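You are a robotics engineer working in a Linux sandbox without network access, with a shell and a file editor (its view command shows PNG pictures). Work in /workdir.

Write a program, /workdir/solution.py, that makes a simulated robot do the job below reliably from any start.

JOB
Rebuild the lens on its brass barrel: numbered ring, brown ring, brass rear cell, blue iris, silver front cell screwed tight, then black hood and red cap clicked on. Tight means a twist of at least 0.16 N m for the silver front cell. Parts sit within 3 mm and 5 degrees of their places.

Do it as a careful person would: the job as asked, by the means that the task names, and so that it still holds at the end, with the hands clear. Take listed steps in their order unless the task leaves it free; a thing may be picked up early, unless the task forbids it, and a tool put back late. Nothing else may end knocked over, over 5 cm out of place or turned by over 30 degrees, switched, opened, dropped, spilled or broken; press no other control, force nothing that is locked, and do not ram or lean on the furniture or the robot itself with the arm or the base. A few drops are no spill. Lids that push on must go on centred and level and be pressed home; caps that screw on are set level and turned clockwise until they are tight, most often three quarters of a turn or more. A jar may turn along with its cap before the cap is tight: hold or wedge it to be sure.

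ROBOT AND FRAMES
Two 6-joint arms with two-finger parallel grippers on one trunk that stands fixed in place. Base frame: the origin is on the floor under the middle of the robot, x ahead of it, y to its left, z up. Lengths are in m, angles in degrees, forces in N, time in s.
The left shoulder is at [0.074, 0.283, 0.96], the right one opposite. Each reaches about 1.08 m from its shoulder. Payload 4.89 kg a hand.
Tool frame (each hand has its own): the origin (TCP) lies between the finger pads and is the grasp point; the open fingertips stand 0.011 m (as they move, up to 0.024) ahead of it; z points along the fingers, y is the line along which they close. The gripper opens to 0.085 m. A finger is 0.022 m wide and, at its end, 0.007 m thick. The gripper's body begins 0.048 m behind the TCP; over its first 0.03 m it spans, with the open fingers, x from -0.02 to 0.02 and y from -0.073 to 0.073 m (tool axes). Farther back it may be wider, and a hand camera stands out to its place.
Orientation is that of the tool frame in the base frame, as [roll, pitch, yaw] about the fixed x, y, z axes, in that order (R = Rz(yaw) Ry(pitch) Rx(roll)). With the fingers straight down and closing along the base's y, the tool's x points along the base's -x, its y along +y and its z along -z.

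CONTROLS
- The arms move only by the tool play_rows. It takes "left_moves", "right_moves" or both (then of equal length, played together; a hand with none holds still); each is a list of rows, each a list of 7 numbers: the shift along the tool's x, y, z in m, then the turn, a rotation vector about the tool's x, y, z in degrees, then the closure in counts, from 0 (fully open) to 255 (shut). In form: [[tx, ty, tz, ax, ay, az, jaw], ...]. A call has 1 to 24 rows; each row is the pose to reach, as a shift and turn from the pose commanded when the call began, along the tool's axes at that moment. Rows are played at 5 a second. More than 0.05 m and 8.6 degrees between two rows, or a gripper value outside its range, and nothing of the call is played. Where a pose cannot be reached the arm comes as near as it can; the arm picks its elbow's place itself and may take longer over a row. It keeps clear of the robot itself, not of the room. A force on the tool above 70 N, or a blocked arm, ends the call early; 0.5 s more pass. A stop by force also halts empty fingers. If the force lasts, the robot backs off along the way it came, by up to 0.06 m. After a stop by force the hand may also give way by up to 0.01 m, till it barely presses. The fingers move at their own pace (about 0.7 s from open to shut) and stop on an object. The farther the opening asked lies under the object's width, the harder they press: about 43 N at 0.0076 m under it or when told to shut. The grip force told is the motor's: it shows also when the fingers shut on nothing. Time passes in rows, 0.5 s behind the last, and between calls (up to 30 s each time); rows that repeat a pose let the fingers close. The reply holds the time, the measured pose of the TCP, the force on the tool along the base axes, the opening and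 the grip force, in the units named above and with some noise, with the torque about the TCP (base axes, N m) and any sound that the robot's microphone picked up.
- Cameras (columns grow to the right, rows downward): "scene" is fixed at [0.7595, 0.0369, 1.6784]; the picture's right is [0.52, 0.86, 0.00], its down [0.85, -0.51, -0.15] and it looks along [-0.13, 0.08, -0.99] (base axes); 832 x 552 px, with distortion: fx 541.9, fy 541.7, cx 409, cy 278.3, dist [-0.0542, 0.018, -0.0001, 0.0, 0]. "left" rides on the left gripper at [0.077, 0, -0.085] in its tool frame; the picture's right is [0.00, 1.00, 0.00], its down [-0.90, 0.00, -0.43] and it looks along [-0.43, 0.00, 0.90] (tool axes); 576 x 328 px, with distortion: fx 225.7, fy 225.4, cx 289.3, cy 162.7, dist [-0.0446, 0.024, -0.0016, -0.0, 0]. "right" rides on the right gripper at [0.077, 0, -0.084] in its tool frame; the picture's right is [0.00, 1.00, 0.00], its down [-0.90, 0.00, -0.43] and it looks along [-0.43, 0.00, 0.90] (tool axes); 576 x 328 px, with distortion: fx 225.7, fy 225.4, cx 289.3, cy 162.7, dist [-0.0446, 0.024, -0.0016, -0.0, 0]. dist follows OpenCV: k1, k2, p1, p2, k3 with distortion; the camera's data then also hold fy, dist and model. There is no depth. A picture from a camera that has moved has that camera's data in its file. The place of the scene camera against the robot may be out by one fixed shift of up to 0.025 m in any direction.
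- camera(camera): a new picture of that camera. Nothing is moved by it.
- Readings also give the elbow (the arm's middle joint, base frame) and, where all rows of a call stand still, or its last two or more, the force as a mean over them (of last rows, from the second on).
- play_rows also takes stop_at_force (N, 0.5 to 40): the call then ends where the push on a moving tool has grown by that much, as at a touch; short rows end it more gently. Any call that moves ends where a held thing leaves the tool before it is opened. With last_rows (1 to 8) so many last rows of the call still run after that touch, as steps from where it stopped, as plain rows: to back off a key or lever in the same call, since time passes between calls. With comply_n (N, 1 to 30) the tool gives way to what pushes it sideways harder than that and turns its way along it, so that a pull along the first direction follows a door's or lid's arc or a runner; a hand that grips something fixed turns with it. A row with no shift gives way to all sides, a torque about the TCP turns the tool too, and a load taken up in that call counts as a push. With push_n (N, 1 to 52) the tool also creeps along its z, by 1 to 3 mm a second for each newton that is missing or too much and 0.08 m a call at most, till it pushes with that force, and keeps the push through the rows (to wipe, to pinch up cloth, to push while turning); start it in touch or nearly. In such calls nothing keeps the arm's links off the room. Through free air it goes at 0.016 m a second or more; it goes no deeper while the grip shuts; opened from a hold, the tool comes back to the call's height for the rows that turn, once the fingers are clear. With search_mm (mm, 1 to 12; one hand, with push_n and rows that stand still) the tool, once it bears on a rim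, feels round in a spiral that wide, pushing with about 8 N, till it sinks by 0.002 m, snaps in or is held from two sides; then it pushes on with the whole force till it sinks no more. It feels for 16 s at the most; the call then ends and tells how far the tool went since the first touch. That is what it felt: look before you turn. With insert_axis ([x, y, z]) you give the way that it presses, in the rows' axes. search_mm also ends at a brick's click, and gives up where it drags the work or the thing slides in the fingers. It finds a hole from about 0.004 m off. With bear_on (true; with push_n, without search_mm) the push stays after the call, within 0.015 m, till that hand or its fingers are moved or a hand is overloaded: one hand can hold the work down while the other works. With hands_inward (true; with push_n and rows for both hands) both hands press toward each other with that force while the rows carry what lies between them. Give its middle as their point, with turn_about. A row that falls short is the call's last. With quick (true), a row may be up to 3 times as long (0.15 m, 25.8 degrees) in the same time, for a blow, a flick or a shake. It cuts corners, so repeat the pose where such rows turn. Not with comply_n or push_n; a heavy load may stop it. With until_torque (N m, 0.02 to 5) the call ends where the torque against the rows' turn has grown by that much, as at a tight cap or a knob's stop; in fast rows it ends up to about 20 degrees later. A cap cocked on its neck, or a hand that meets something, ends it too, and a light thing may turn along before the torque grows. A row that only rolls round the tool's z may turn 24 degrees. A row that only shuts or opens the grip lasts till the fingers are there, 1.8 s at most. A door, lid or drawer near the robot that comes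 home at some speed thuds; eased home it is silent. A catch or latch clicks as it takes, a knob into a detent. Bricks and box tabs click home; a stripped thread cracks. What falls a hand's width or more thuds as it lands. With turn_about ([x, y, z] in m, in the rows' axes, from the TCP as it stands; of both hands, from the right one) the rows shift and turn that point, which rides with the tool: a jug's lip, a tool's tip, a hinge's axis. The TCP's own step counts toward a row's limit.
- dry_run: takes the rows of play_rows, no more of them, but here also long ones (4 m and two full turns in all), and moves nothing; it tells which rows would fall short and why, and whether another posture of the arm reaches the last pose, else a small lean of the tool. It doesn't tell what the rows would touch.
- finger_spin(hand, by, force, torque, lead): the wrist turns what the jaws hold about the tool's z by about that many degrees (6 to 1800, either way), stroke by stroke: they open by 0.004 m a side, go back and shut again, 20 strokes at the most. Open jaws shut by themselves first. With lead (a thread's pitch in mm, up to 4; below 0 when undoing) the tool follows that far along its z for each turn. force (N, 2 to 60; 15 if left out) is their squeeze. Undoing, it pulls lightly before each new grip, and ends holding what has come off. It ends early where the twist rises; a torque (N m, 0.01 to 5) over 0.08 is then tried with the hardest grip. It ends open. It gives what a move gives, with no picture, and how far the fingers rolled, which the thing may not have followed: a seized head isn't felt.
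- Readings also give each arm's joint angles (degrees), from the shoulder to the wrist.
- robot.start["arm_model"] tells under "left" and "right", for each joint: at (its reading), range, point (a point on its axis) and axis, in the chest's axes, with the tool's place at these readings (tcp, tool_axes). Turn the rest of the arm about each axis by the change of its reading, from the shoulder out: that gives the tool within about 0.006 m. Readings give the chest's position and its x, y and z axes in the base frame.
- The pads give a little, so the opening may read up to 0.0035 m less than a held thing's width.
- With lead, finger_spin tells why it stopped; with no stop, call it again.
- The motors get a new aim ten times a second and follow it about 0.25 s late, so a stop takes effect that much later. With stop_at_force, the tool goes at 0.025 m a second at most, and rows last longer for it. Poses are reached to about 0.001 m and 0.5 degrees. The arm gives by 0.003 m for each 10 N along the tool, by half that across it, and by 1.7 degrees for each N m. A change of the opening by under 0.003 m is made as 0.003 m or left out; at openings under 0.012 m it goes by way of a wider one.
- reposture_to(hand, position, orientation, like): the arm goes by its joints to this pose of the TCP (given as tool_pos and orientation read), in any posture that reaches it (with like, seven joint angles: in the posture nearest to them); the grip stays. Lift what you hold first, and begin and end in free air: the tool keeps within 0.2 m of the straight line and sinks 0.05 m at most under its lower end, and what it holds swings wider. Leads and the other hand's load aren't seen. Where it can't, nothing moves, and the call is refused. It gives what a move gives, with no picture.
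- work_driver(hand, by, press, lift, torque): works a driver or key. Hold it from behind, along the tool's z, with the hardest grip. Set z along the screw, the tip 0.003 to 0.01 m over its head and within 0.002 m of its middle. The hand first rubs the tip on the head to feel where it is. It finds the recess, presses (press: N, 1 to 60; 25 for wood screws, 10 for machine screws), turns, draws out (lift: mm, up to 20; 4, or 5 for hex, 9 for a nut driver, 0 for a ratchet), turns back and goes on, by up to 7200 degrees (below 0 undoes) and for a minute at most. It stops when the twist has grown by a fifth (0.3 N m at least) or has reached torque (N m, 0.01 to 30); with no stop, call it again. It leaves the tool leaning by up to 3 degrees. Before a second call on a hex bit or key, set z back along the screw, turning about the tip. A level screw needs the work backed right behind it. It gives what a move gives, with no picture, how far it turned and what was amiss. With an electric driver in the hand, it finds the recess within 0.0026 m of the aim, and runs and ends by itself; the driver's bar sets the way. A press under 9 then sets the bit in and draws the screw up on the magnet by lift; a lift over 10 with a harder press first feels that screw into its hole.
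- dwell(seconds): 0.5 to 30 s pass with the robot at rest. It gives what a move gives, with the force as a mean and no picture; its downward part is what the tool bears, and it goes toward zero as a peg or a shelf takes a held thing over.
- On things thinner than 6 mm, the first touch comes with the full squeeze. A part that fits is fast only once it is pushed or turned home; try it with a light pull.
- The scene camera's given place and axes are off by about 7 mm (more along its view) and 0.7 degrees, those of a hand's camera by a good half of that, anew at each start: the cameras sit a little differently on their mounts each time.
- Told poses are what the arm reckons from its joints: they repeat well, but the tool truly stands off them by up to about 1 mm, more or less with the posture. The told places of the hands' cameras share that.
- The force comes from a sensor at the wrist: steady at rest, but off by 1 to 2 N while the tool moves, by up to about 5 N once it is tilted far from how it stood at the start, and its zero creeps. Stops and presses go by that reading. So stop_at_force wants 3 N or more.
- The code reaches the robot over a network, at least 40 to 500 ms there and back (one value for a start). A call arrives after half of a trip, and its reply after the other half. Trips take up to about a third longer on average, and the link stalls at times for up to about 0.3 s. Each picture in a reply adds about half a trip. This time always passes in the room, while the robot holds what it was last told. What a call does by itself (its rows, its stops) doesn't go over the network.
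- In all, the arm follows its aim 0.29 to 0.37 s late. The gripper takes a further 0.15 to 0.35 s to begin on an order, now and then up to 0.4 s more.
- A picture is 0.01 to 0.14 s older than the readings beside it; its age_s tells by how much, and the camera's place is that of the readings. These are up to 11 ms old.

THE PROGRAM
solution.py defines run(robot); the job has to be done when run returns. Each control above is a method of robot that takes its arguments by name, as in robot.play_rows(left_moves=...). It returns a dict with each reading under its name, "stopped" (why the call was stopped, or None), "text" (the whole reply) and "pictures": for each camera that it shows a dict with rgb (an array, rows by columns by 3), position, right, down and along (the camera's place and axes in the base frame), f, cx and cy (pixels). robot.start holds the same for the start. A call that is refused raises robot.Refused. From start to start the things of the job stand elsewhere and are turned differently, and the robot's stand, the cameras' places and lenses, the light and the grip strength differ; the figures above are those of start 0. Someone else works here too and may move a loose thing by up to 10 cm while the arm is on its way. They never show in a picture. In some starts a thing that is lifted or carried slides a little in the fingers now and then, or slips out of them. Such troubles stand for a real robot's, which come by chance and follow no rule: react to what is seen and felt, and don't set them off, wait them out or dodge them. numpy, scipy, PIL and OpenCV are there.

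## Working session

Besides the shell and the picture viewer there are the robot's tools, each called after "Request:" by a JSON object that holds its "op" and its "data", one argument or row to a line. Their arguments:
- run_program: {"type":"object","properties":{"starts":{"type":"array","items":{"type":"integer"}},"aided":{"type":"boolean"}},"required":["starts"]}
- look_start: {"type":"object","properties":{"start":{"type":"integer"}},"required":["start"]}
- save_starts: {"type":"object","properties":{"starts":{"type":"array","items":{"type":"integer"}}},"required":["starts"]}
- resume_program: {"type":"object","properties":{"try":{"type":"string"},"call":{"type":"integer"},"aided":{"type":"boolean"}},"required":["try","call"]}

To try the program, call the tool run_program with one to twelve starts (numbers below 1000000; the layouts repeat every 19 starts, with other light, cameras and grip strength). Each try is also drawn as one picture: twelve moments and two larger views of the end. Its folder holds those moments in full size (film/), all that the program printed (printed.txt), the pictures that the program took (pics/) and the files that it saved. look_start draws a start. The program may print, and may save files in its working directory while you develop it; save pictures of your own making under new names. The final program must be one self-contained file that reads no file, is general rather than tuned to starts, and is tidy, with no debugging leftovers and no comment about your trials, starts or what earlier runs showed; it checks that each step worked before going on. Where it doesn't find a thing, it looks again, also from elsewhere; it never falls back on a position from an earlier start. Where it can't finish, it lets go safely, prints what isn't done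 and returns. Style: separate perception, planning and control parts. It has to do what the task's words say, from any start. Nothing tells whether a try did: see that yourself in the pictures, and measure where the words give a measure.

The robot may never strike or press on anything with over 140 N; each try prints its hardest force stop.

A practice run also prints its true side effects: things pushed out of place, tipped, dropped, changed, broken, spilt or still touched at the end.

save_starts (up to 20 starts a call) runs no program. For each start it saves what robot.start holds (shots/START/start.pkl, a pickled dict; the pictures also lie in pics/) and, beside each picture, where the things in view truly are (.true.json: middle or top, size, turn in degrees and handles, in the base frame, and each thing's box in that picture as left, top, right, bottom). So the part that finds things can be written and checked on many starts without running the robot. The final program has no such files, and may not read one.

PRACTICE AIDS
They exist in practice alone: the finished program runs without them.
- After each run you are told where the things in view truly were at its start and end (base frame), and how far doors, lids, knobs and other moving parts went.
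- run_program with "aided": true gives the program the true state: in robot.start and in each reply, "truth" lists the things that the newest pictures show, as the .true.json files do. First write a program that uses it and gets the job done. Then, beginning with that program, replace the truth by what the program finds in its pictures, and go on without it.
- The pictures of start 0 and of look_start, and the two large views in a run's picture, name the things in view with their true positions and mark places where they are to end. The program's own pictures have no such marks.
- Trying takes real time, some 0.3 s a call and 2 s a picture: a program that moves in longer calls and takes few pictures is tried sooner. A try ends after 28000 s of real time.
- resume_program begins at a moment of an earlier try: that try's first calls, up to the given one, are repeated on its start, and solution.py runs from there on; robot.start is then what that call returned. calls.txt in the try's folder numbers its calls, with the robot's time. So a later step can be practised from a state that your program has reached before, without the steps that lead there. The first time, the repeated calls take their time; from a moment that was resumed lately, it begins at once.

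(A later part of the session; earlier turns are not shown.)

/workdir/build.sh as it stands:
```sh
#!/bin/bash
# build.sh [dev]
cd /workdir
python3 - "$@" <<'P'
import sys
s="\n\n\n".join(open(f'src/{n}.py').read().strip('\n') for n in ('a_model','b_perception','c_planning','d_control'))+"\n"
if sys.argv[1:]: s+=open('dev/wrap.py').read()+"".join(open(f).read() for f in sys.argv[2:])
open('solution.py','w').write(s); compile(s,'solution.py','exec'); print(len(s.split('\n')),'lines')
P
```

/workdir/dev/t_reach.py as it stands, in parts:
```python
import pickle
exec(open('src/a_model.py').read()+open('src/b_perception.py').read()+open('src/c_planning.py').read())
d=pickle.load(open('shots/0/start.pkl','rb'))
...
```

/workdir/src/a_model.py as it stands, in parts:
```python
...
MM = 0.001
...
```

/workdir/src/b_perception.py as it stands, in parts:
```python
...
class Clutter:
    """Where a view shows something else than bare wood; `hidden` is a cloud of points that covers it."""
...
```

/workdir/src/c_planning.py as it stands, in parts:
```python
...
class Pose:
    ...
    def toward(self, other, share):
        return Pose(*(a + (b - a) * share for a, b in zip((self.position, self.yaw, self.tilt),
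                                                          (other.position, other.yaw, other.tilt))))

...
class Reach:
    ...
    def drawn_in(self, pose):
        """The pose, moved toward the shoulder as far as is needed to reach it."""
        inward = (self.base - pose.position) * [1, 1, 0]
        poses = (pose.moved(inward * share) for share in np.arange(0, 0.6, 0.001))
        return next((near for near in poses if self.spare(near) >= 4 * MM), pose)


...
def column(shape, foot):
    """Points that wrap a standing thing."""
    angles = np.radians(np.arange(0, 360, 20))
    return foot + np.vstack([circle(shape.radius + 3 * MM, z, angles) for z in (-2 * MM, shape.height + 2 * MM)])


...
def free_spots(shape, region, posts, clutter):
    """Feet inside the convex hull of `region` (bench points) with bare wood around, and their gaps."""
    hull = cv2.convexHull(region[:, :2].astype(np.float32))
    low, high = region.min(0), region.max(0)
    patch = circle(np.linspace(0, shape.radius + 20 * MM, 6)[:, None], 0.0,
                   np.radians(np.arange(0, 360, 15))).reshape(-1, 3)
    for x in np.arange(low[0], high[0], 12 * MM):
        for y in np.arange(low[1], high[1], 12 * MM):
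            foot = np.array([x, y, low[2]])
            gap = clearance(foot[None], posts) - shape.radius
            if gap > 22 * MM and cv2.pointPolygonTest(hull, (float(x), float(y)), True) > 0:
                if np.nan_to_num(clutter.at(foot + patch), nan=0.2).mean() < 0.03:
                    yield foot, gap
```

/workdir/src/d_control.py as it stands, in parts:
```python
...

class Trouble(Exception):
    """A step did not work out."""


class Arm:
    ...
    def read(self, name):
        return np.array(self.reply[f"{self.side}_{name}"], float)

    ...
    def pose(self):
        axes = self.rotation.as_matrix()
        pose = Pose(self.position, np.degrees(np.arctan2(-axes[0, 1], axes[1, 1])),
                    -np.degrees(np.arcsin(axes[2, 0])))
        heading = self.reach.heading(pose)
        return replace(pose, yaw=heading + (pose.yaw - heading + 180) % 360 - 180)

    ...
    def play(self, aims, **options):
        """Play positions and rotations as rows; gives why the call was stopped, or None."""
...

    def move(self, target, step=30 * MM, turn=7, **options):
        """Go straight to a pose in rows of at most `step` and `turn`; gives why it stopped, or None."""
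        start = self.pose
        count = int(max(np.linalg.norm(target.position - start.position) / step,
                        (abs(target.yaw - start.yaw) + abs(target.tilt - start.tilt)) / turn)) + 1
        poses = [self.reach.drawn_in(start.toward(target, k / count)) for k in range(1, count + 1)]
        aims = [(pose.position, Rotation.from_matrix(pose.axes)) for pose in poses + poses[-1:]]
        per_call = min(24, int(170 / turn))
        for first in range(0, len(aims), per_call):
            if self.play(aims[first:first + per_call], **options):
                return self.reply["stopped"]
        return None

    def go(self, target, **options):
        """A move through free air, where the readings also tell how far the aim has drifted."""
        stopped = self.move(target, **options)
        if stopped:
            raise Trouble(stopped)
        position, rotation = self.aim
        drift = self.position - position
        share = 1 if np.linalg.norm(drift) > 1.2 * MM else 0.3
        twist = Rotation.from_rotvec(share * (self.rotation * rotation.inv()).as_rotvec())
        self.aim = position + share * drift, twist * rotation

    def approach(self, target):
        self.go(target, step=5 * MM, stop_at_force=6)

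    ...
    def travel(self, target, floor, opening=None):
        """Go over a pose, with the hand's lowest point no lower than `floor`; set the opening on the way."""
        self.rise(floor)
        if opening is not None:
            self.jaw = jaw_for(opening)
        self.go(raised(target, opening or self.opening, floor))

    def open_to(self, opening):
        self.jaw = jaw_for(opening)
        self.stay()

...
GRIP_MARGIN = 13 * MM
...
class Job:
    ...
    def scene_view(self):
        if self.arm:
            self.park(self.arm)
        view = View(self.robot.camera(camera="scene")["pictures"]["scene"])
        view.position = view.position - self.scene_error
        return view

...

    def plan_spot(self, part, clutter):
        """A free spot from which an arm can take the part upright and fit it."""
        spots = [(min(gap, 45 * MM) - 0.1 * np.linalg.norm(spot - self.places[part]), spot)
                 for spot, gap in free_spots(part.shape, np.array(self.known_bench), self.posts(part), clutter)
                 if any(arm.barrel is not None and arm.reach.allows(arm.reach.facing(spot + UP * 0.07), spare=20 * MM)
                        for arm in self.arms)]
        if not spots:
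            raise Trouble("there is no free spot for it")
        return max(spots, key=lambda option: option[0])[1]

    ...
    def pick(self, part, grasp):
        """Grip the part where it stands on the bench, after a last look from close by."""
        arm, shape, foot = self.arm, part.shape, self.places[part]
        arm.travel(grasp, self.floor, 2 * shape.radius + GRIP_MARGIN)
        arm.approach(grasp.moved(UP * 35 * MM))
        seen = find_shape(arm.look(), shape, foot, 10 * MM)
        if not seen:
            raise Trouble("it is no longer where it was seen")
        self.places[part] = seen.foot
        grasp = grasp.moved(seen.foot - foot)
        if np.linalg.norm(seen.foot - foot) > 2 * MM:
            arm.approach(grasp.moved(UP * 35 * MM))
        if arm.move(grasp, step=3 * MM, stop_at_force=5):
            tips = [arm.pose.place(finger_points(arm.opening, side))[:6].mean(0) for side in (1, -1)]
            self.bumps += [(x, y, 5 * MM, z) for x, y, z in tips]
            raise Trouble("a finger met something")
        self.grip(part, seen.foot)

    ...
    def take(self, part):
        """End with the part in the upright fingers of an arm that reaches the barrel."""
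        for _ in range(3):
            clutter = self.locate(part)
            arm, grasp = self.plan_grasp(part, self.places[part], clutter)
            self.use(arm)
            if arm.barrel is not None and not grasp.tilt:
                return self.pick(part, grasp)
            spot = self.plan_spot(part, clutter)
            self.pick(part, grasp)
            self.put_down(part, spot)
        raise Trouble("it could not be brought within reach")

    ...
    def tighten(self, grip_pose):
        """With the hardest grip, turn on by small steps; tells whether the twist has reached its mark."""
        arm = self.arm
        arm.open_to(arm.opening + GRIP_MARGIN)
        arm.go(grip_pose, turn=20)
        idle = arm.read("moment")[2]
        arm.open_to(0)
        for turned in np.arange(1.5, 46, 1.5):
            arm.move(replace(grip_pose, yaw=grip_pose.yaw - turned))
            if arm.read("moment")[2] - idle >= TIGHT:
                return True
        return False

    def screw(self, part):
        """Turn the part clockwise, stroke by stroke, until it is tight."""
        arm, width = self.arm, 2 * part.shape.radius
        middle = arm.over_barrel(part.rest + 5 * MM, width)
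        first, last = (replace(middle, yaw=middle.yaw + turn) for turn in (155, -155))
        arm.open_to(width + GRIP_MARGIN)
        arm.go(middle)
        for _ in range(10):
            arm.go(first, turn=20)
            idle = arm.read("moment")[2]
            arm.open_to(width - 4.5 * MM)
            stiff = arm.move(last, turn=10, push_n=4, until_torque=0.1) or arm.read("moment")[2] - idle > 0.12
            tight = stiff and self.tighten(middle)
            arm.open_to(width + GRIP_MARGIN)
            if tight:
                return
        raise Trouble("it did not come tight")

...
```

View /tmp/m.png

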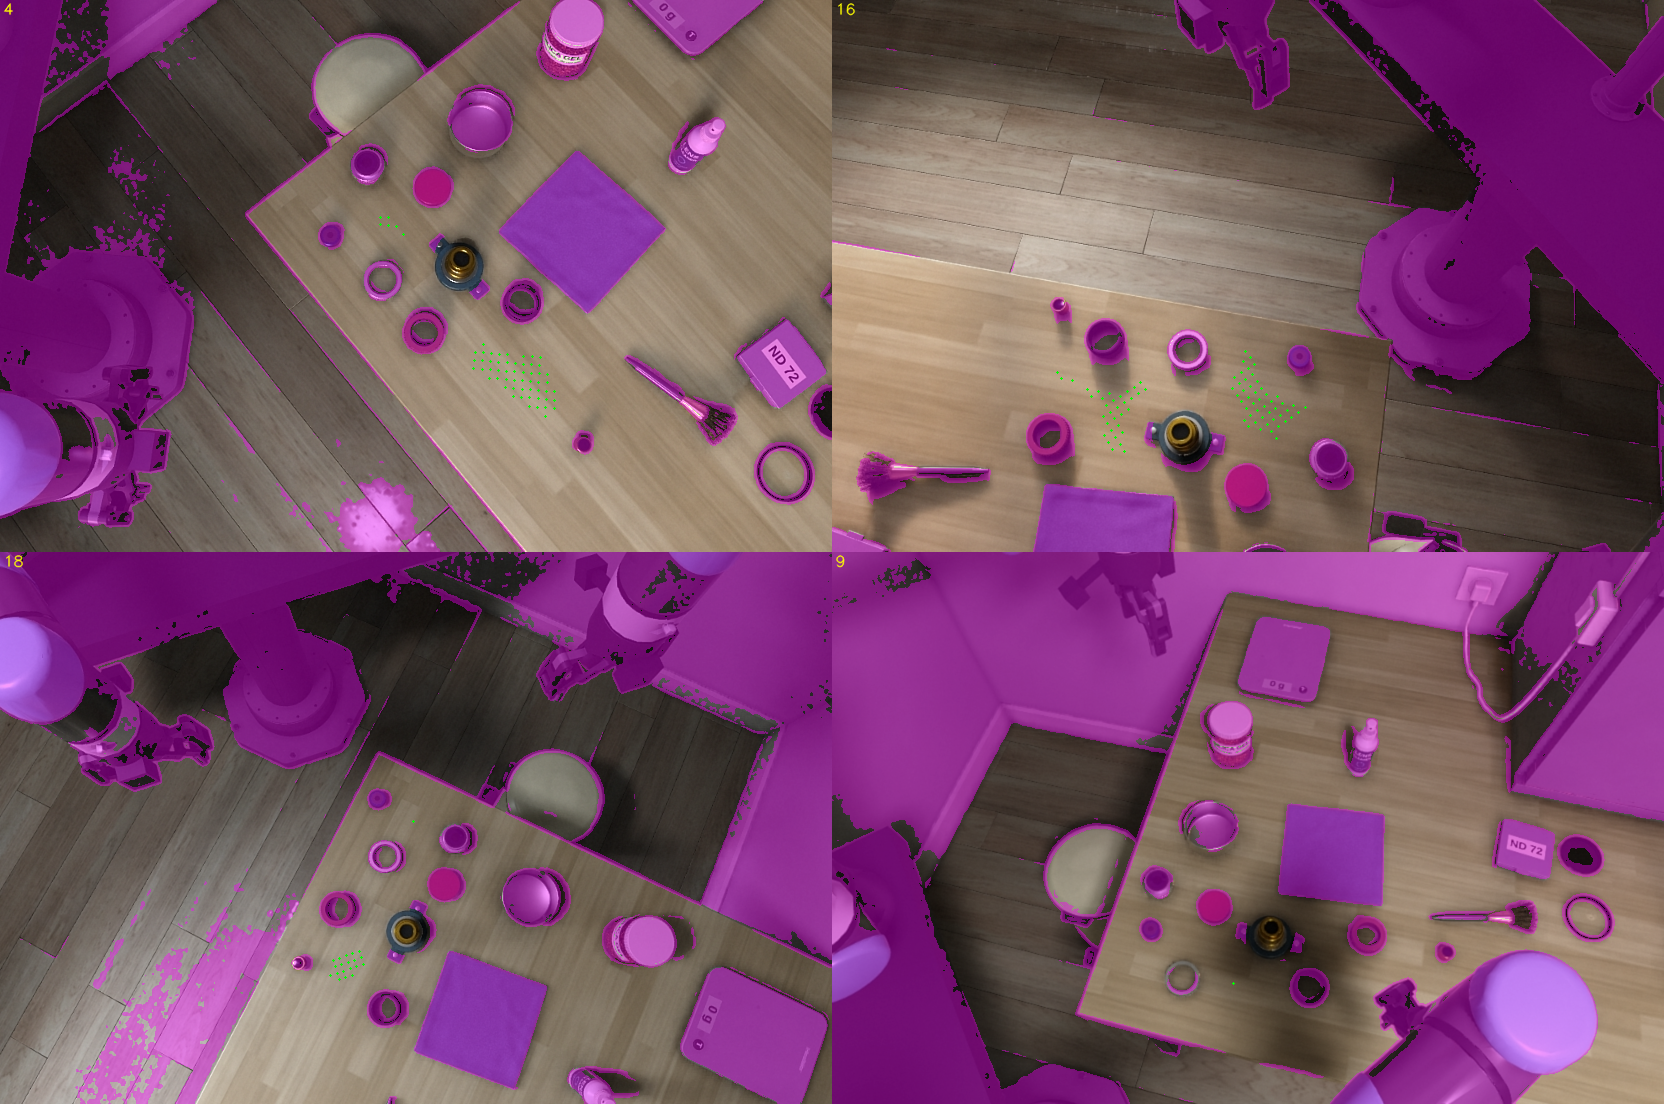

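```bash
cd /workdir && python3 - <<'E'
import re
p='src/d_control.py'; s=open(p).read()
s=s.replace('''    def move(self, target, step=30 * MM, turn=7, **options):
        """Go straight to a pose in rows of at most `step` and `turn`; gives why it stopped, or None."""
        start = self.pose
        count = int(max(np.linalg.norm(target.position - start.position) / step,
                        (abs(target.yaw - start.yaw) + abs(target.tilt - start.tilt)) / turn)) + 1
        poses = [self.reach.drawn_in(start.toward(target, k / count)) for k in range(1, count + 1)]
        aims = [(pose.position, Rotation.from_matrix(pose.axes)) for pose in poses + poses[-1:]]
        per_call = min(24, int(170 / turn))
        for first in range(0, len(aims), per_call):
            if self.play(aims[first:first + per_call], **options):
                return self.reply["stopped"]
        return None

    def go(self, target, **options):
        """A move through free air, where the readings also tell how far the aim has drifted."""
        stopped = self.move(target, **options)
        if stopped:
            raise Trouble(stopped)
        position, rotation = self.aim
        drift = self.position - position
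        share = 1 if np.linalg.norm(drift) > 1.2 * MM else 0.3
        twist = Rotation.from_rotvec(share * (self.rotation * rotation.inv()).as_rotvec())
        self.aim = position + share * drift, twist * rotation
''','''    def move(self, target, step=30 * MM, **options):
        """Go straight to a pose in rows of at most `step`; gives why it stopped, or None."""
        start = self.pose
        count = int(max(np.linalg.norm(target.position - start.position) / step,
                        (abs(target.yaw - start.yaw) + abs(target.tilt - start.tilt)) / ROW_TURN)) + 1
        poses = [self.reach.drawn_in(start.toward(target, k / count)) for k in range(1, count + 1)]
        aims = [(pose.position, Rotation.from_matrix(pose.axes)) for pose in poses + poses[-1:]]
        for rows in np.array_split(np.arange(len(aims)), -(-len(aims) // CALL_ROWS)):
            if self.play([aims[row] for row in rows], **options):
                return self.reply["stopped"]
        return None

    def go(self, target, **options):
        """A move through free air, where the readings also tell how far the aim has drifted."""
        for _ in range(2):
            stopped = self.move(target, **options)
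            if stopped:
                raise Trouble(stopped)
            position, rotation = self.aim
            drift = self.position - position
            share = 1 if np.linalg.norm(drift) > 1.2 * MM else 0.3
            twist = Rotation.from_rotvec(share * (self.rotation * rotation.inv()).as_rotvec())
            self.aim = position + share * drift, twist * rotation
            if share < 1:
                return
''')
s=s.replace('''class Trouble(Exception):''','''ROW_TURN = 7.2
CALL_ROWS = 24


class Trouble(Exception):''')
s=s.replace("arm.go(grip_pose, turn=20)","arm.go(grip_pose)").replace("arm.go(first, turn=20)","arm.go(first)").replace("arm.move(last, turn=10, push_n","arm.move(last, push_n")
s=s.replace("        arm.go(middle)\n        for _ in range(10):","        for _ in range(10):")
s=s.replace('''        arm.open_to(width + GRIP_MARGIN)
        for _ in range(10):''','''        arm.open_to(width + GRIP_MARGIN)
        arm.approach(replace(middle, yaw=arm.pose.yaw))
        for _ in range(10):''')
s=s.replace('''    def plan_spot(self, part, clutter):
        """A free spot from which an arm can take the part upright and fit it."""
''','''    def plan_spot(self, part):
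        """A free spot from which an arm can take the part upright and fit it."""
        clutter = Clutter(self.scene_view(), column(part.shape, self.places[part]))
''')
s=s.replace("spot = self.plan_spot(part, clutter)","spot = self.plan_spot(part)")
s=s.replace('''            self.pick(part, grasp)
            self.put_down''','''            self.pick(part, grasp)
            self.put_down''')
s=s.replace('''        arm.travel(grasp, self.floor, 2 * shape.radius + GRIP_MARGIN)
        arm.approach''','''        arm.travel(grasp, self.floor, 2 * shape.radius + GRIP_MARGIN)
        arm.approach''')
s=s.replace("for _ in range(3):\n                try:","for _ in range(4):\n                try:")
open(p,'w').write(s)
p='src/c_planning.py'; s=open(p).read()
s=s.replace("shape.radius + 20 * MM, 6)","shape.radius + 12 * MM, 6)").replace("gap > 22 * MM and","gap > 15 * MM and")
open(p,'w').write(s)
E
./build.sh dev
```

```text
1098 lines
```

Request:
{"op": "run_program", "data": {
  "starts": [1,2,3,4,5,6,7,8,10,11,16,18],
  "aided": true
}}

```text
start 1: the program ran to its end; ended at 237 s after 124 calls; force stops 0; side effects: none; picture: runs/013_start1/film.png
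truly, at the start (base frame, m): numbered aperture ring middle [0.702, -0.058, 0.746], turned -81.0 degrees; brown focus ring middle [0.851, -0.035, 0.75], turned -42.0 degrees; brass rear cell middle [0.916, -0.138, 0.749], turned 142.0 degrees; blue iris middle [0.546, 0.102, 0.747], turned -64.0 degrees; silver front cell middle [0.646, 0.194, 0.755], turned 142.0 degrees; short black hood middle [0.76, -0.129, 0.752], turned -50.0 degrees; red slip cap middle [0.687, 0.122, 0.746], turned -31.0 degrees; drying dish middle [0.799, 0.262, 0.761], turned -45.0 degrees; silica gel jar lid middle [0.926, 0.403, 0.84], turned -30.0 degrees
truly, at the end (base frame, m): numbered aperture ring middle [0.785, 0.042, 0.766], turned -41.0 degrees; brown focus ring middle [0.785, 0.042, 0.782], turned -5.0 degrees; brass rear cell middle [0.927, -0.143, 0.751], turned 67.0 degrees; blue iris middle [0.546, 0.102, 0.747], turned -64.0 degrees; silver front cell middle [0.646, 0.194, 0.755], turned 142.0 degrees; short black hood middle [0.76, -0.129, 0.752], turned -50.0 degrees; red slip cap middle [0.687, 0.122, 0.746], turned -31.0 degrees
truly, parts that move: lens cleaner pump head slides from 0 (shut) to 5 (open) mm: -0 at the start, -0 to -0 on the way, -0 at the end; grey filter case lid turns from 0 (shut) to 125 (open) degrees: -0 at the start, -0 to -0 on the way, -0 at the end
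0.11, -0.02, -0.01] w 84.3 0.0  
   #114 camera scene pic 28
 < scene_view  = View (0.1s) 
 < find_shape (brass rear cell,[784.75, 42.44, 740.62]) = None (0.3s)   TRUTH [0.927, -0.143, 0.751] z [0.738, 0.765] tilt 90
brass rear cell: it was not found
 > recover (brass rear cell)
   #115 t223 r 2x[0.0, 0.0, 0.0][0, 0, 0, 4]  -> [510.8, -420.3, 1080.1] [179.7, 0.1, 162.3] F [-0.1, 0.6, 0.0] M [-0.1, -0.03, 0.0] w 84.3 0.1  
 > fit (brass rear cell)
 > take (brass rear cell)
 > locate (brass rear cell)
 > look_at (brass rear cell,[915.5, -138.0, 740.62],0.02)
 > plan_grasp (brass rear cell,[915.5, -138.0, 740.62])
 < plan_grasp  = (right,P([915.5, -138.0, 774.08] y10 t0)) (0.0s) 
   #116 t228 r 19x[-301.8, 390.2, 219.2][0, 0, -27, 2]  -> [916.0, -138.4, 861.6] [-179.9, 0.1, -170.4] F [-0.6, -0.4, 0.1] M [0.04, -0.11, -0.01] w 84.3 0.2  
   #117 camera right pic 29
 < find_shape (brass rear cell,[915.5, -138.0, 740.62]) = None (0.1s)   TRUTH [0.927, -0.143, 0.751] z [0.738, 0.765] tilt 90
 < look_at  = (None,View) (0.2s) 
 > look_at (brass rear cell,[915.5, -138.0, 740.62],0.15)
 > plan_grasp (brass rear cell,[915.5, -138.0, 740.62])
 < plan_grasp  = (right,P([915.5, -138.0, 774.08] y10 t0)) (0.0s) 
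   #118 t230 r 6x[24.6, -4.2, -130.3][0, 0, 0, 2]  -> [892.8, -146.5, 992.3] [180.0, 0.2, -170.4] F [-0.3, 0.3, 0.2] M [-0.04, -0.06, 0.0] w 84.3 0.0  
   #119 t231 r 2x[0.6, 0.6, 0.4][0, 0, 0, 2]  -> [891.9, -146.4, 991.7] [180.0, 0.1, -170.4] F [-0.4, -0.1, 0.0] M [0.01, -0.06, 0.0] w 84.3 0.1  
   #120 camera right pic 30
 < find_shape (brass rear cell,[915.5, -138.0, 740.62]) = None (0.0s)   TRUTH [0.927, -0.143, 0.751] z [0.738, 0.765] tilt 90
 < look_at  = (None,View) (0.1s) 
 > scene_view ()
   #121 t235 r 13x[422.0, -206.1, -88.7][0, 0, 27, 2]  -> [510.2, -419.9, 1080.0] [179.9, -0.2, 162.7] F [0.0, 0.2, -0.3] M [-0.03, 0.01, -0.01] w 84.3 0.1  
   #122 camera scene pic 31
 < scene_view  = View (0.1s) 
 < find_shape (brass rear cell,[784.75, 42.44, 740.62]) = None (0.2s)   TRUTH [0.927, -0.143, 0.751] z [0.738, 0.765] tilt 90
brass rear cell: it was not found
 > recover (brass rear cell)
   #123 t236 r 2x[0.0, 0.0, 0.0][0, 0, 0, 4]  -> [510.3, -419.8, 1080.0] [179.9, -0.3, 162.7] F [0.1, 0.2, -0.4] M [-0.02, 0.0, -0.01] w 84.3 0.1  
   #124 t237 r 2x[-0.0, -0.0, -0.0][0, 0, 0, 4]  -> [510.3, -419.8, 1080.1] [179.9, -0.3, 162.7] F [0.0, 0.4, -0.4] M [-0.05, -0.01, 0.0] w 84.3 0.1  
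Not done: brass rear cell, blue iris, silver front cell, black hood, red cap

start 2: the program ran to its end; ended at 524 s after 235 calls; force stops 0; side effects: none; picture: runs/013_start2/film.png
truly, at the start (base frame, m): numbered aperture ring middle [0.637, 0.022, 0.746], turned -38.0 degrees; brown focus ring middle [0.875, -0.043, 0.75], turned 65.0 degrees; brass rear cell middle [0.879, -0.157, 0.749], turned -40.0 degrees; blue iris middle [0.575, 0.091, 0.747], turned -20.0 degrees; silver front cell middle [0.644, 0.203, 0.755], turned -44.0 degrees; short black hood middle [0.745, -0.107, 0.752], turned -45.0 degrees; red slip cap middle [0.759, 0.144, 0.746], turned 151.0 degrees; drying dish middle [0.799, 0.262, 0.761], turned -45.0 degrees
truly, at the end (base frame, m): numbered aperture ring middle [0.785, 0.043, 0.766], turned -17.0 degrees; brown focus ring middle [0.785, 0.043, 0.782], turned 86.0 degrees; silver front cell middle [0.785, 0.043, 0.807], turned -22.0 degrees; short black hood middle [0.785, 0.043, 0.827], turned 10.0 degrees; red slip cap middle [0.785, 0.043, 0.836], turned -155.0 degrees
truly, parts that move: lens cleaner pump head slides from 0 (shut) to 5 (open) mm: -0 at the start, -0 to -0 on the way, -0 at the end
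85.0, 43.3, 868.1] [179.8, 0.1, -156.6] F [0.1, 0.3, -0.4] M [-0.03, 0.01, -0.01] w 68.1 0.0  
   #223 t502 r 2x[0.3, -0.2, -0.0][0, 0, 0, 255]  -> [784.9, 43.4, 868.4] [-179.9, -0.2, -156.6] F [-0.7, 0.2, -0.7] M [-0.03, -0.1, -0.01] w 0.0 30.7  
   #224 t503 r 2x[0.1, -0.1, -0.7][0, 0, 0, 255] {'stop_at_force': 6} -> [784.9, 43.4, 868.5] [-179.9, -0.2, -156.6] F [-0.8, 0.3, -0.5] M [-0.05, -0.12, -0.01] w 0.0 30.7  
   #225 t504 r 2x[0.0, 0.0, 0.0][0, 0, 0, 255]  -> [784.9, 43.4, 868.5] [-179.9, -0.2, -156.6] F [-0.7, 0.3, -0.8] M [-0.05, -0.09, -0.01] w 0.0 30.6  
   #226 t507 r 8x[0.0, 0.0, 0.0][0, 0, 0, 255] {'push_n': 20} -> [785.6, 43.4, 866.7] [-179.9, 0.5, -156.0] F [-1.3, 0.2, 19.6] M [-0.01, 0.12, 0.01] w 0.0 27.2  
   #227 t509 r 8x[0.0, 0.0, 0.0][0, 0, 0, 255] {'push_n': 30} -> [785.3, 43.4, 865.7] [-179.9, 0.4, -156.0] F [-4.2, -1.0, 29.0] M [-0.07, 0.26, 0.0] w 0.0 27.9  ['heard: snap']
   #228 t512 r 8x[0.0, 0.0, 0.0][0, 0, 0, 255] {'push_n': 2} -> [784.8, 42.9, 866.1] [-179.9, 0.0, -156.1] F [0.7, 0.7, 2.6] M [-0.03, 0.09, 0.0] w 0.0 28.1  
 < click  = True (0.0s) 
 > gap_to_seat (red cap)
 > feel_top (0.042,0.1019,0.008)
   #229 t513 r 2x[0.0, -0.0, -7.9][0, 0, 0, 255]  -> [785.0, 42.8, 873.2] [-179.9, 0.0, -156.1] F [-0.1, 0.1, -0.7] M [-0.01, -0.02, -0.03] w 0.0 30.9  
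   #230 t514 r 2x[0.1, 0.3, 1.4][0, 0, 0, 130]  -> [784.7, 43.2, 871.3] [-179.9, 0.0, -156.1] F [-0.1, -0.2, -0.2] M [0.02, -0.01, -0.01] w 41.6 0.0  
   #231 t515 r 3x[0.0, -0.0, 3.7][0, 0, 0, 130] {'stop_at_force': 4} -> [785.0, 43.0, 868.0] [-179.9, 0.0, -156.1] F [0.0, 0.1, 0.2] M [-0.01, 0.0, 0.0] w 41.6 0.0  
   #232 t517 r 11x[0.0, 0.0, 12.0][0, 0, 0, 130] {'stop_at_force': 4} -> [784.5, 43.1, 864.8] [-179.9, 0.0, -156.1] F [-0.4, -0.6, 1.1] M [0.07, -0.03, 0.0] w 41.6 0.2 stopped in row 7 (right hand): the force on the tool changed by as much as was asked; the commanded pose now lies on the row's line, as far along as t 
 < feel_top  = 0.1023 (0.0s) 
 < gap_to_seat  = 0.0003729 (0.0s) 
   #233 t519 r 3x[0.0, -0.1, -59.5][0, 0, 0, 130]  -> [784.9, 43.3, 924.0] [-179.9, 0.0, -156.1] F [-0.1, -0.2, -0.1] M [0.03, -0.02, -0.02] w 41.6 0.0  
   #234 t523 r 16x[438.6, -312.3, -155.9][0, 0, 41, 130]  -> [508.7, -419.8, 1078.0] [179.8, -0.2, 162.7] F [0.6, 0.6, 0.0] M [-0.09, 0.11, -0.02] w 41.6 0.0  
   #235 t524 r 2x[-1.4, 0.2, -2.3][0, 0, 0, 130]  -> [510.5, -420.3, 1080.1] [179.9, 0.3, 162.8] F [0.1, 0.2, -0.1] M [-0.04, 0.03, -0.01] w 41.6 0.0  
The lens is rebuilt.

start 3: the program ran to its end; ended at 528 s after 240 calls; force stops 0; side effects: none; picture: runs/013_start3/film.png
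truly, at the start (base frame, m): numbered aperture ring middle [0.521, 0.109, 0.746], turned -47.0 degrees; brown focus ring middle [0.588, 0.019, 0.75], turned 11.0 degrees; brass rear cell middle [0.791, -0.17, 0.749], turned -10.0 degrees; blue iris middle [0.49, 0.176, 0.747], turned -43.0 degrees; silver front cell middle [0.557, 0.239, 0.755], turned -15.0 degrees; short black hood middle [0.663, -0.029, 0.752], turned -35.0 degrees; red slip cap middle [0.604, 0.158, 0.746], turned -47.0 degrees; drying dish middle [0.693, 0.297, 0.761], turned -45.0 degrees; silica gel jar lid middle [0.82, 0.438, 0.84], turned -30.0 degrees; silica gel jar middle [0.82, 0.438, 0.792], turned -30.0 degrees
truly, at the end (base frame, m): numbered aperture ring middle [0.679, 0.078, 0.766], turned 0.0 degrees; brown focus ring middle [0.679, 0.078, 0.782], turned 4.0 degrees; silver front cell middle [0.679, 0.078, 0.807], turned -54.0 degrees; short black hood middle [0.679, 0.078, 0.827], turned -44.0 degrees; red slip cap middle [0.679, 0.078, 0.836], turned -25.0 degrees; silica gel jar lid middle [0.82, 0.438, 0.84], turned -30.0 degrees; drying dish middle [0.693, 0.297, 0.761], turned -45.0 degrees; silica gel jar middle [0.82, 0.438, 0.792], turned -30.0 degrees
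truly, parts that move: lens cleaner pump head slides from 0 (shut) to 5 (open) mm: -0 at the start, -0 to -0 on the way, -0 at the end
rce on the tool changed by as much as was asked; the commanded pose now lies on the row's line, as far along as  
   #228 t506 r 2x[0.0, 0.0, 0.0][0, 0, 0, 51]  -> [677.7, 77.9, 853.9] [179.8, -0.1, -150.6] F [0.4, 0.1, 0.2] M [0.0, 0.04, 0.01] w 68.5 0.0  
 > click (red cap)
   #229 t507 r 2x[0.0, 0.0, -14.1][0, 0, 0, 51]  -> [678.2, 77.9, 867.3] [-179.9, -0.4, -150.1] F [0.2, -0.1, -0.7] M [0.01, 0.04, 0.02] w 68.5 0.0  
   #230 t509 r 2x[-0.1, -0.2, -0.2][0, 0, 0, 255]  -> [678.1, 78.3, 868.6] [179.8, 0.0, -150.7] F [-0.2, 0.2, -0.5] M [-0.05, -0.01, 0.01] w 0.0 29.4  
   #231 t510 r 2x[0.1, -0.1, -0.7][0, 0, 0, 255] {'stop_at_force': 6} -> [678.1, 78.3, 868.6] [179.8, 0.0, -150.7] F [-0.3, -0.1, -0.6] M [0.02, -0.04, 0.0] w 0.0 29.7  
   #232 t511 r 2x[0.0, 0.0, 0.0][0, 0, 0, 255]  -> [678.1, 78.3, 868.6] [179.8, 0.0, -150.7] F [0.0, 0.1, -0.6] M [-0.01, -0.01, 0.0] w 0.0 29.5  
   #233 t514 r 8x[0.0, 0.0, 0.0][0, 0, 0, 255] {'push_n': 20} -> [678.0, 78.2, 865.4] [-179.8, 0.2, -150.7] F [-4.4, -2.7, 19.1] M [-0.12, 0.16, 0.02] w 0.0 29.9  ['heard: snap']
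   #234 t516 r 8x[0.0, 0.0, 0.0][0, 0, 0, 255] {'push_n': 2} -> [678.0, 78.1, 865.8] [-179.8, 0.0, -150.7] F [-0.2, -0.1, 2.3] M [-0.01, 0.0, 0.03] w 0.0 30.0  
 < click  = True (0.0s) 
 > gap_to_seat (red cap)
 > feel_top (0.042,0.1019,0.008)
   #235 t517 r 2x[0.0, 0.0, -8.0][0, 0, 0, 255]  -> [677.8, 78.3, 872.9] [-179.8, 0.0, -150.7] F [0.5, 0.2, -0.6] M [-0.03, 0.08, 0.01] w 0.0 29.8  
   #236 t519 r 2x[0.1, -0.4, 1.4][0, 0, 0, 130]  -> [678.6, 77.7, 872.0] [-179.8, 0.0, -150.7] F [0.0, 0.1, -0.4] M [0.01, 0.01, 0.0] w 41.2 0.1  
   #237 t520 r 3x[0.1, 0.1, 3.9][0, 0, 0, 130] {'stop_at_force': 4} -> [678.7, 77.5, 867.6] [-179.8, 0.0, -150.7] F [-0.1, 0.2, 0.1] M [-0.03, 0.0, 0.0] w 41.2 0.1  
   #238 t522 r 11x[0.0, 0.0, 12.0][0, 0, 0, 130] {'stop_at_force': 4} -> [678.7, 77.7, 864.3] [-179.9, 0.0, -150.7] F [0.1, 0.3, 0.8] M [-0.05, 0.0, 0.0] w 41.2 0.7 stopped in row 7 (right hand): the force on the tool changed by as much as was asked; the commanded pose now lies on the row's line, as far along as t 
 < feel_top  = 0.1019 (0.0s) 
 < gap_to_seat  = -1.429e-06 (0.0s) 
   #239 t524 r 4x[0.0, -0.1, -60.7][0, 0, 0, 130]  -> [678.4, 77.7, 924.9] [-179.8, 0.0, -150.7] F [-0.1, 0.3, -0.4] M [-0.04, -0.01, -0.01] w 41.2 0.1  
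   #240 t528 r 15x[390.6, -351.7, -154.6][0, 0, 47, 130]  -> [509.2, -420.0, 1079.1] [180.0, -0.1, 162.7] F [0.0, 0.2, -0.1] M [-0.01, 0.02, 0.01] w 41.2 0.3  
The lens is rebuilt.

start 4: the program ran to its end; ended at 625 s after 275 calls; force stops 0; side effects: none; picture: runs/013_start4/film.png
truly, at the start (base frame, m): numbered aperture ring middle [0.744, 0.082, 0.746], turned 161.0 degrees; brown focus ring middle [0.811, 0.009, 0.75], turned -60.0 degrees; brass rear cell middle [1.05, -0.131, 0.749], turned 54.0 degrees; blue iris middle [0.66, 0.143, 0.747], turned -40.0 degrees; silver front cell middle [0.705, 0.255, 0.755], turned 20.0 degrees; short black hood middle [0.952, 0.066, 0.752], turned 92.0 degrees; red slip cap middle [0.806, 0.233, 0.746], turned -41.0 degrees; drying dish middle [0.87, 0.332, 0.761], turned -45.0 degrees
truly, at the end (base frame, m): numbered aperture ring middle [0.856, 0.113, 0.766], turned 180.0 degrees; brown focus ring middle [0.856, 0.113, 0.782], turned 8.0 degrees; silver front cell middle [0.856, 0.113, 0.807], turned 63.0 degrees; short black hood middle [0.856, 0.113, 0.827], turned -21.0 degrees; red slip cap middle [0.856, 0.113, 0.836], turned -91.0 degrees
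truly, parts that move: lens cleaner pump head slides from 0 (shut) to 5 (open) mm: -0 at the start, -0 to -0 on the way, -0 at the end; grey filter case lid turns from 0 (shut) to 125 (open) degrees: -0 at the start, -0 to -0 on the way, -0 at the end
-0.0, -18.9][0, 0, 0, 51]  -> [855.8, 112.2, 868.1] [-180.0, -0.2, 167.9] F [0.0, -0.5, -0.3] M [0.08, -0.01, 0.02] w 68.0 0.0  
   #263 t605 l 2x[0.3, -0.2, 0.1][0, 0, 0, 255]  -> [855.7, 112.2, 868.1] [179.9, 0.3, 167.9] F [0.3, -0.4, -0.3] M [0.07, 0.04, 0.01] w 0.0 37.3  
   #264 t606 l 2x[0.1, 0.1, -0.6][0, 0, 0, 255] {'stop_at_force': 6} -> [855.7, 112.3, 868.1] [179.9, 0.3, 167.9] F [0.3, -0.4, -0.4] M [0.06, 0.05, 0.02] w 0.0 37.1  
   #265 t607 l 2x[0.0, 0.0, 0.0][0, 0, 0, 255]  -> [855.7, 112.2, 868.1] [179.9, 0.3, 167.9] F [0.3, -0.3, -0.3] M [0.06, 0.05, 0.02] w 0.0 37.1  
   #266 t610 l 8x[0.0, 0.0, 0.0][0, 0, 0, 255] {'push_n': 20} -> [854.8, 112.3, 865.6] [-180.0, 0.1, 167.9] F [-4.0, 0.8, 19.5] M [0.15, 0.2, 0.03] w 0.0 36.3  ['heard: snap']
   #267 t612 l 8x[0.0, 0.0, 0.0][0, 0, 0, 255] {'push_n': 2} -> [854.8, 112.3, 866.1] [-180.0, -0.1, 167.9] F [0.4, -0.7, 0.6] M [0.1, 0.04, 0.03] w 0.0 36.1  
 < click  = True (0.0s) 
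 > gap_to_seat (red cap)
 > feel_top (0.042,0.1019,0.008)
   #268 t613 l 2x[-0.0, 0.0, -7.5][0, 0, 0, 255]  -> [855.0, 112.6, 873.2] [-180.0, -0.1, 167.9] F [0.3, -0.3, -0.6] M [0.04, 0.04, 0.02] w 0.0 36.6  
   #269 t614 l 2x[-0.5, 0.5, 1.5][0, 0, 0, 130]  -> [856.1, 113.5, 871.1] [-180.0, -0.1, 167.9] F [0.1, -0.7, 0.2] M [0.11, 0.01, 0.01] w 42.3 0.2  
   #270 t616 l 2x[0.4, -0.9, -0.9][0, 0, 0, 130]  -> [855.3, 112.7, 872.2] [-180.0, -0.1, 167.9] F [0.3, -0.5, -0.3] M [0.08, 0.04, 0.01] w 42.3 0.0  
   #271 t617 l 3x[-0.1, 0.0, 4.1][0, 0, 0, 130] {'stop_at_force': 4} -> [855.5, 112.4, 867.8] [-180.0, -0.1, 167.9] F [0.1, -0.5, 0.2] M [0.09, 0.02, 0.03] w 42.3 0.0  
   #272 t619 l 11x[0.0, 0.0, 12.0][0, 0, 0, 130] {'stop_at_force': 4} -> [855.5, 111.8, 864.4] [-180.0, -0.1, 167.9] F [0.4, -0.8, 0.9] M [0.11, 0.05, 0.03] w 42.3 0.0 stopped in row 7 (left hand): the force on the tool changed by as much as was asked; the commanded pose now lies on the row's line, as far along as th 
 < feel_top  = 0.1024 (0.0s) 
 < gap_to_seat  = 0.0004793 (0.0s) 
   #273 t620 l 3x[0.1, -0.0, -59.5][0, 0, 0, 130]  -> [855.0, 111.9, 923.8] [-180.0, -0.1, 167.9] F [0.2, -0.7, -0.4] M [0.11, 0.03, 0.02] w 42.3 0.0  
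   #274 t624 l 14x[402.5, 228.9, -155.3][0, 0, -29, 130]  -> [508.4, 419.2, 1078.7] [179.9, 0.0, -162.7] F [0.3, -0.4, -0.3] M [0.08, 0.03, 0.02] w 42.3 0.1  
   #275 t625 l 2x[-1.8, 0.3, -1.2][0, 0, 0, 130]  -> [510.3, 420.3, 1079.5] [179.9, 0.0, -162.7] F [0.4, -0.4, -0.4] M [0.06, 0.05, 0.02] w 42.3 0.1  
The lens is rebuilt.

start 5: the program ran to its end; ended at 533 s after 230 calls; force stops 0; side effects: none; picture: runs/013_start5/film.png
truly, at the start (base frame, m): numbered aperture ring middle [0.57, -0.013, 0.746], turned -59.0 degrees; brown focus ring middle [0.637, -0.11, 0.75], turned -66.0 degrees; brass rear cell middle [0.769, -0.123, 0.749], turned -81.0 degrees; blue iris middle [0.491, 0.023, 0.747], turned -72.0 degrees; silver front cell middle [0.562, 0.116, 0.755], turned -29.0 degrees; short black hood middle [0.807, -0.185, 0.752], turned -36.0 degrees; red slip cap middle [0.629, 0.053, 0.746], turned -50.0 degrees; drying dish middle [0.728, 0.191, 0.761], turned -45.0 degrees; silica gel jar lid middle [0.855, 0.333, 0.84], turned -30.0 degrees
truly, at the end (base frame, m): 
truly, parts that move: grey filter case lid turns from 0 (shut) to 125 (open) degrees: -0 at the start, -0 to -0 on the way, -0 at the end
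, 0, 255] {'push_n': 8, 'search_mm': 3} -> [712.7, -26.6, 835.9] [-179.9, 0.1, -160.5] F [0.0, -0.4, 8.0] M [-0.09, 0.03, 0.02] w 30.4 47.6  ['the right tool went since the first touch: [-0.0024, 0.0024, -0.0001]']
 > check_hold (blue iris)
   #220 camera right pic 50
 < find_shape (blue iris,[712.75, -26.63, 810.94]) = S([712.91, -26.76, 812.54] lean 0.0 m 0.51) (0.1s)   TRUTH [0.713, -0.026, 0.818] z [0.811, 0.825] tilt 180
 < find_held (blue iris,[712.75, -26.63, 810.94]) = S([713.57, -26.45, 811.31] lean 5.0 m 0.61) (0.2s)   TRUTH [0.713, -0.026, 0.818] z [0.811, 0.825] tilt 180
blue iris: it does not go on
 > recover (blue iris)
 > put_down (blue iris,[740.4, -96.24, 739.94])
   #221 t513 r 2x[1.6, 3.0, -28.6][0, 0, 1, 255]  -> [709.5, -24.2, 860.0] [-179.9, 0.1, -160.5] F [0.6, 0.4, -0.2] M [-0.07, 0.09, 0.01] w 30.4 47.4  
   #222 t514 r 2x[-2.2, -3.3, -4.4][0, 0, 0, 255]  -> [712.5, -26.2, 864.6] [-179.9, 0.2, -160.5] F [0.6, 0.7, 0.0] M [-0.11, 0.09, 0.01] w 30.4 48.0  
   #223 t516 r 4x[-2.9, -75.0, 0.1][0, 0, 0, 255]  -> [740.7, -96.8, 864.9] [-179.9, 0.1, -160.5] F [0.4, 0.8, 0.6] M [-0.12, 0.07, 0.01] w 30.4 47.7  
   #224 t521 r 24x[0.2, 0.2, 89.6][0, 0, 0, 255] {'stop_at_force': 4} -> [740.4, -96.3, 774.7] [-179.9, 0.2, -160.5] F [0.8, 0.6, 0.8] M [-0.1, 0.13, 0.01] w 30.4 47.7  
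   #225 t524 r 12x[0.0, 0.0, 13.0][0, 0, 0, 255] {'stop_at_force': 4} -> [740.3, -96.2, 767.7] [179.7, 0.2, -160.4] F [1.0, 0.7, 1.0] M [-0.13, 0.15, 0.03] w 30.4 47.5 stopped in row 10 (right hand): the force on the tool changed by as much as was asked; the commanded pose now lies on the row's line, as far along as  
   #226 t526 r 2x[0.0, 0.0, 0.0][0, 0, 0, 124]  -> [741.2, -97.6, 769.1] [179.4, 0.3, -160.4] F [1.8, -3.6, 3.5] M [0.09, 0.18, 0.05] w 43.3 0.0  
 > note (blue iris,[740.4, -96.24, 739.94])
   #227 t527 r 5x[-0.7, -1.1, -95.2][0, 0, 0, 124]  -> [741.2, -97.5, 862.8] [-179.6, 0.3, -160.3] F [0.5, 1.0, 0.3] M [-0.16, 0.09, 0.01] w 43.7 0.0  
   #228 t528 r 3x[-0.2, 0.0, -30.0][0, 0, 0, 124]  -> [741.2, -97.0, 893.1] [179.9, 0.2, -160.4] F [0.8, 0.4, 0.5] M [-0.08, 0.11, 0.0] w 43.7 0.1  
   #229 t532 r 12x[325.4, -225.8, -188.8][0, 0, 37, 124]  -> [509.8, -418.7, 1080.8] [-179.9, -0.2, 162.7] F [0.5, 1.0, 0.3] M [-0.16, 0.09, 0.01] w 43.7 0.0  
   #230 t532 r 2x[-0.5, -1.1, 0.7][0, 0, 0, 124]  -> [510.5, -419.5, 1080.7] [-179.9, -0.2, 162.7] F [0.5, 0.8, 0.7] M [-0.13, 0.08, 0.01] w 43.7 0.0  
Not done: blue iris, silver front cell, black hood, red cap

start 6: the program ran to its end; ended at 588 s after 249 calls; force stops 0; side effects: none; picture: runs/013_start6/film.png
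truly, at the start (base frame, m): numbered aperture ring middle [0.589, 0.012, 0.746], turned -34.0 degrees; brown focus ring middle [0.877, -0.064, 0.75], turned -24.0 degrees; brass rear cell middle [0.877, -0.164, 0.749], turned -48.0 degrees; blue iris middle [0.54, 0.087, 0.747], turned -40.0 degrees; silver front cell middle [0.638, 0.18, 0.755], turned -52.0 degrees; short black hood middle [0.767, -0.143, 0.752], turned -73.0 degrees; red slip cap middle [0.67, 0.1, 0.746], turned -32.0 degrees; drying dish middle [0.764, 0.226, 0.761], turned -45.0 degrees; silica gel jar lid middle [0.891, 0.368, 0.84], turned -30.0 degrees; silica gel jar middle [0.891, 0.368, 0.792], turned -30.0 degrees
truly, at the end (base frame, m): numbered aperture ring middle [0.75, 0.007, 0.766], turned -15.0 degrees; brown focus ring middle [0.749, 0.007, 0.782], turned -3.0 degrees; silver front cell middle [0.75, 0.007, 0.807], turned -24.0 degrees; short black hood middle [0.75, 0.007, 0.827], turned -13.0 degrees; red slip cap middle [0.75, 0.007, 0.836], turned 9.0 degrees
truly, parts that move: grey filter case lid turns from 0 (shut) to 125 (open) degrees: -0 at the start, -0 to -0 on the way, -0 at the end
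49.3, 6.7, 867.3] [-179.8, 0.0, -157.8] F [-0.7, -0.6, -0.2] M [0.09, -0.08, -0.02] w 68.5 0.0  
   #237 t564 r 2x[-0.2, 0.2, -0.0][0, 0, 0, 255]  -> [749.1, 6.8, 867.3] [-179.8, 0.0, -157.8] F [-0.3, -0.3, -0.1] M [0.01, -0.02, -0.02] w 0.0 30.5  
   #238 t565 r 2x[-0.1, 0.0, -0.9][0, 0, 0, 255] {'stop_at_force': 6} -> [749.0, 7.0, 868.3] [-179.8, 0.0, -157.8] F [-0.1, -0.4, -0.1] M [0.06, 0.01, -0.01] w 0.0 30.1  
   #239 t566 r 2x[0.0, 0.0, 0.0][0, 0, 0, 255]  -> [749.0, 7.0, 868.3] [-179.8, 0.0, -157.8] F [-0.1, -0.4, 0.3] M [0.05, 0.0, -0.01] w 0.0 29.3  
   #240 t569 r 8x[0.0, 0.0, 0.0][0, 0, 0, 255] {'push_n': 20} -> [749.2, 7.6, 866.0] [180.0, 0.2, -157.8] F [-2.6, -2.1, 20.0] M [-0.06, 0.06, 0.0] w 0.0 26.9  
   #241 t572 r 8x[0.0, 0.0, 0.0][0, 0, 0, 255] {'push_n': 30} -> [749.0, 7.2, 864.9] [-179.9, 0.0, -157.8] F [-7.4, -4.8, 29.7] M [-0.03, 0.15, -0.01] w 0.0 27.2  ['heard: snap']
   #242 t574 r 8x[0.0, 0.0, 0.0][0, 0, 0, 255] {'push_n': 2} -> [748.9, 7.2, 865.8] [-180.0, -0.2, -157.8] F [-0.5, -0.2, 0.1] M [-0.01, -0.08, -0.02] w 0.0 27.3  
 < click  = True (0.0s) 
 > gap_to_seat (red cap)
 > feel_top (0.042,0.1019,0.008)
   #243 t575 r 2x[0.0, -0.0, -7.6][0, 0, 0, 255]  -> [748.9, 7.1, 873.1] [-180.0, -0.2, -157.8] F [-0.3, -0.3, -0.3] M [0.04, -0.03, -0.04] w 0.0 29.6  
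   #244 t578 r 2x[-0.3, -0.4, 1.6][0, 0, 0, 130]  -> [749.5, 6.9, 871.1] [-180.0, -0.2, -157.8] F [-0.5, -0.3, -0.3] M [0.02, -0.06, 0.0] w 41.6 0.1  
   #245 t579 r 3x[0.1, 0.0, 3.8][0, 0, 0, 130] {'stop_at_force': 4} -> [749.2, 7.0, 867.3] [-180.0, -0.2, -157.8] F [-0.8, 0.0, -0.8] M [-0.01, -0.1, 0.0] w 41.6 0.0  
   #246 t581 r 11x[0.0, 0.0, 12.0][0, 0, 0, 130] {'stop_at_force': 4} -> [749.3, 7.0, 863.9] [-180.0, -0.2, -157.8] F [-1.1, -0.4, 1.2] M [0.04, -0.13, 0.0] w 41.6 0.1 stopped in row 6 (right hand): the force on the tool changed by as much as was asked; the commanded pose now lies on the row's line, as far along as t 
 < feel_top  = 0.1021 (0.0s) 
 < gap_to_seat  = 0.00016 (0.0s) 
   #247 t583 r 4x[0.2, -0.0, -60.6][0, 0, 0, 130]  -> [749.1, 6.1, 924.4] [-180.0, -0.2, -157.8] F [-0.9, -0.1, -0.7] M [-0.01, -0.11, -0.02] w 41.6 0.1  
   #248 t586 r 14x[383.4, -304.7, -154.1][0, 0, 40, 130]  -> [510.9, -420.9, 1079.1] [179.9, -0.2, 163.0] F [-0.5, -0.3, 0.0] M [0.03, -0.06, -0.01] w 41.6 0.0  
   #249 t588 r 2x[1.2, 0.6, -0.8][0, 0, 0, 130]  -> [510.2, -420.8, 1079.8] [179.8, 0.3, 162.5] F [-0.5, -0.1, 0.0] M [0.02, -0.04, -0.02] w 41.6 0.1  
The lens is rebuilt.

start 7: the program ran to its end; ended at 659 s after 258 calls; force stops 0; side effects: none; picture: runs/013_start7/film.png
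truly, at the start (base frame, m): numbered aperture ring middle [0.537, 0.047, 0.746], turned -31.0 degrees; brown focus ring middle [0.742, 0.0, 0.75], turned -22.0 degrees; brass rear cell middle [0.681, -0.177, 0.749], turned 146.0 degrees; blue iris middle [0.462, 0.105, 0.747], turned -72.0 degrees; silver front cell middle [0.523, 0.189, 0.755], turned -44.0 degrees; short black hood middle [0.602, -0.078, 0.752], turned -46.0 degrees; red slip cap middle [0.59, 0.131, 0.746], turned -56.0 degrees; drying dish middle [0.658, 0.262, 0.761], turned -45.0 degrees; silica gel jar lid middle [0.785, 0.403, 0.84], turned -30.0 degrees
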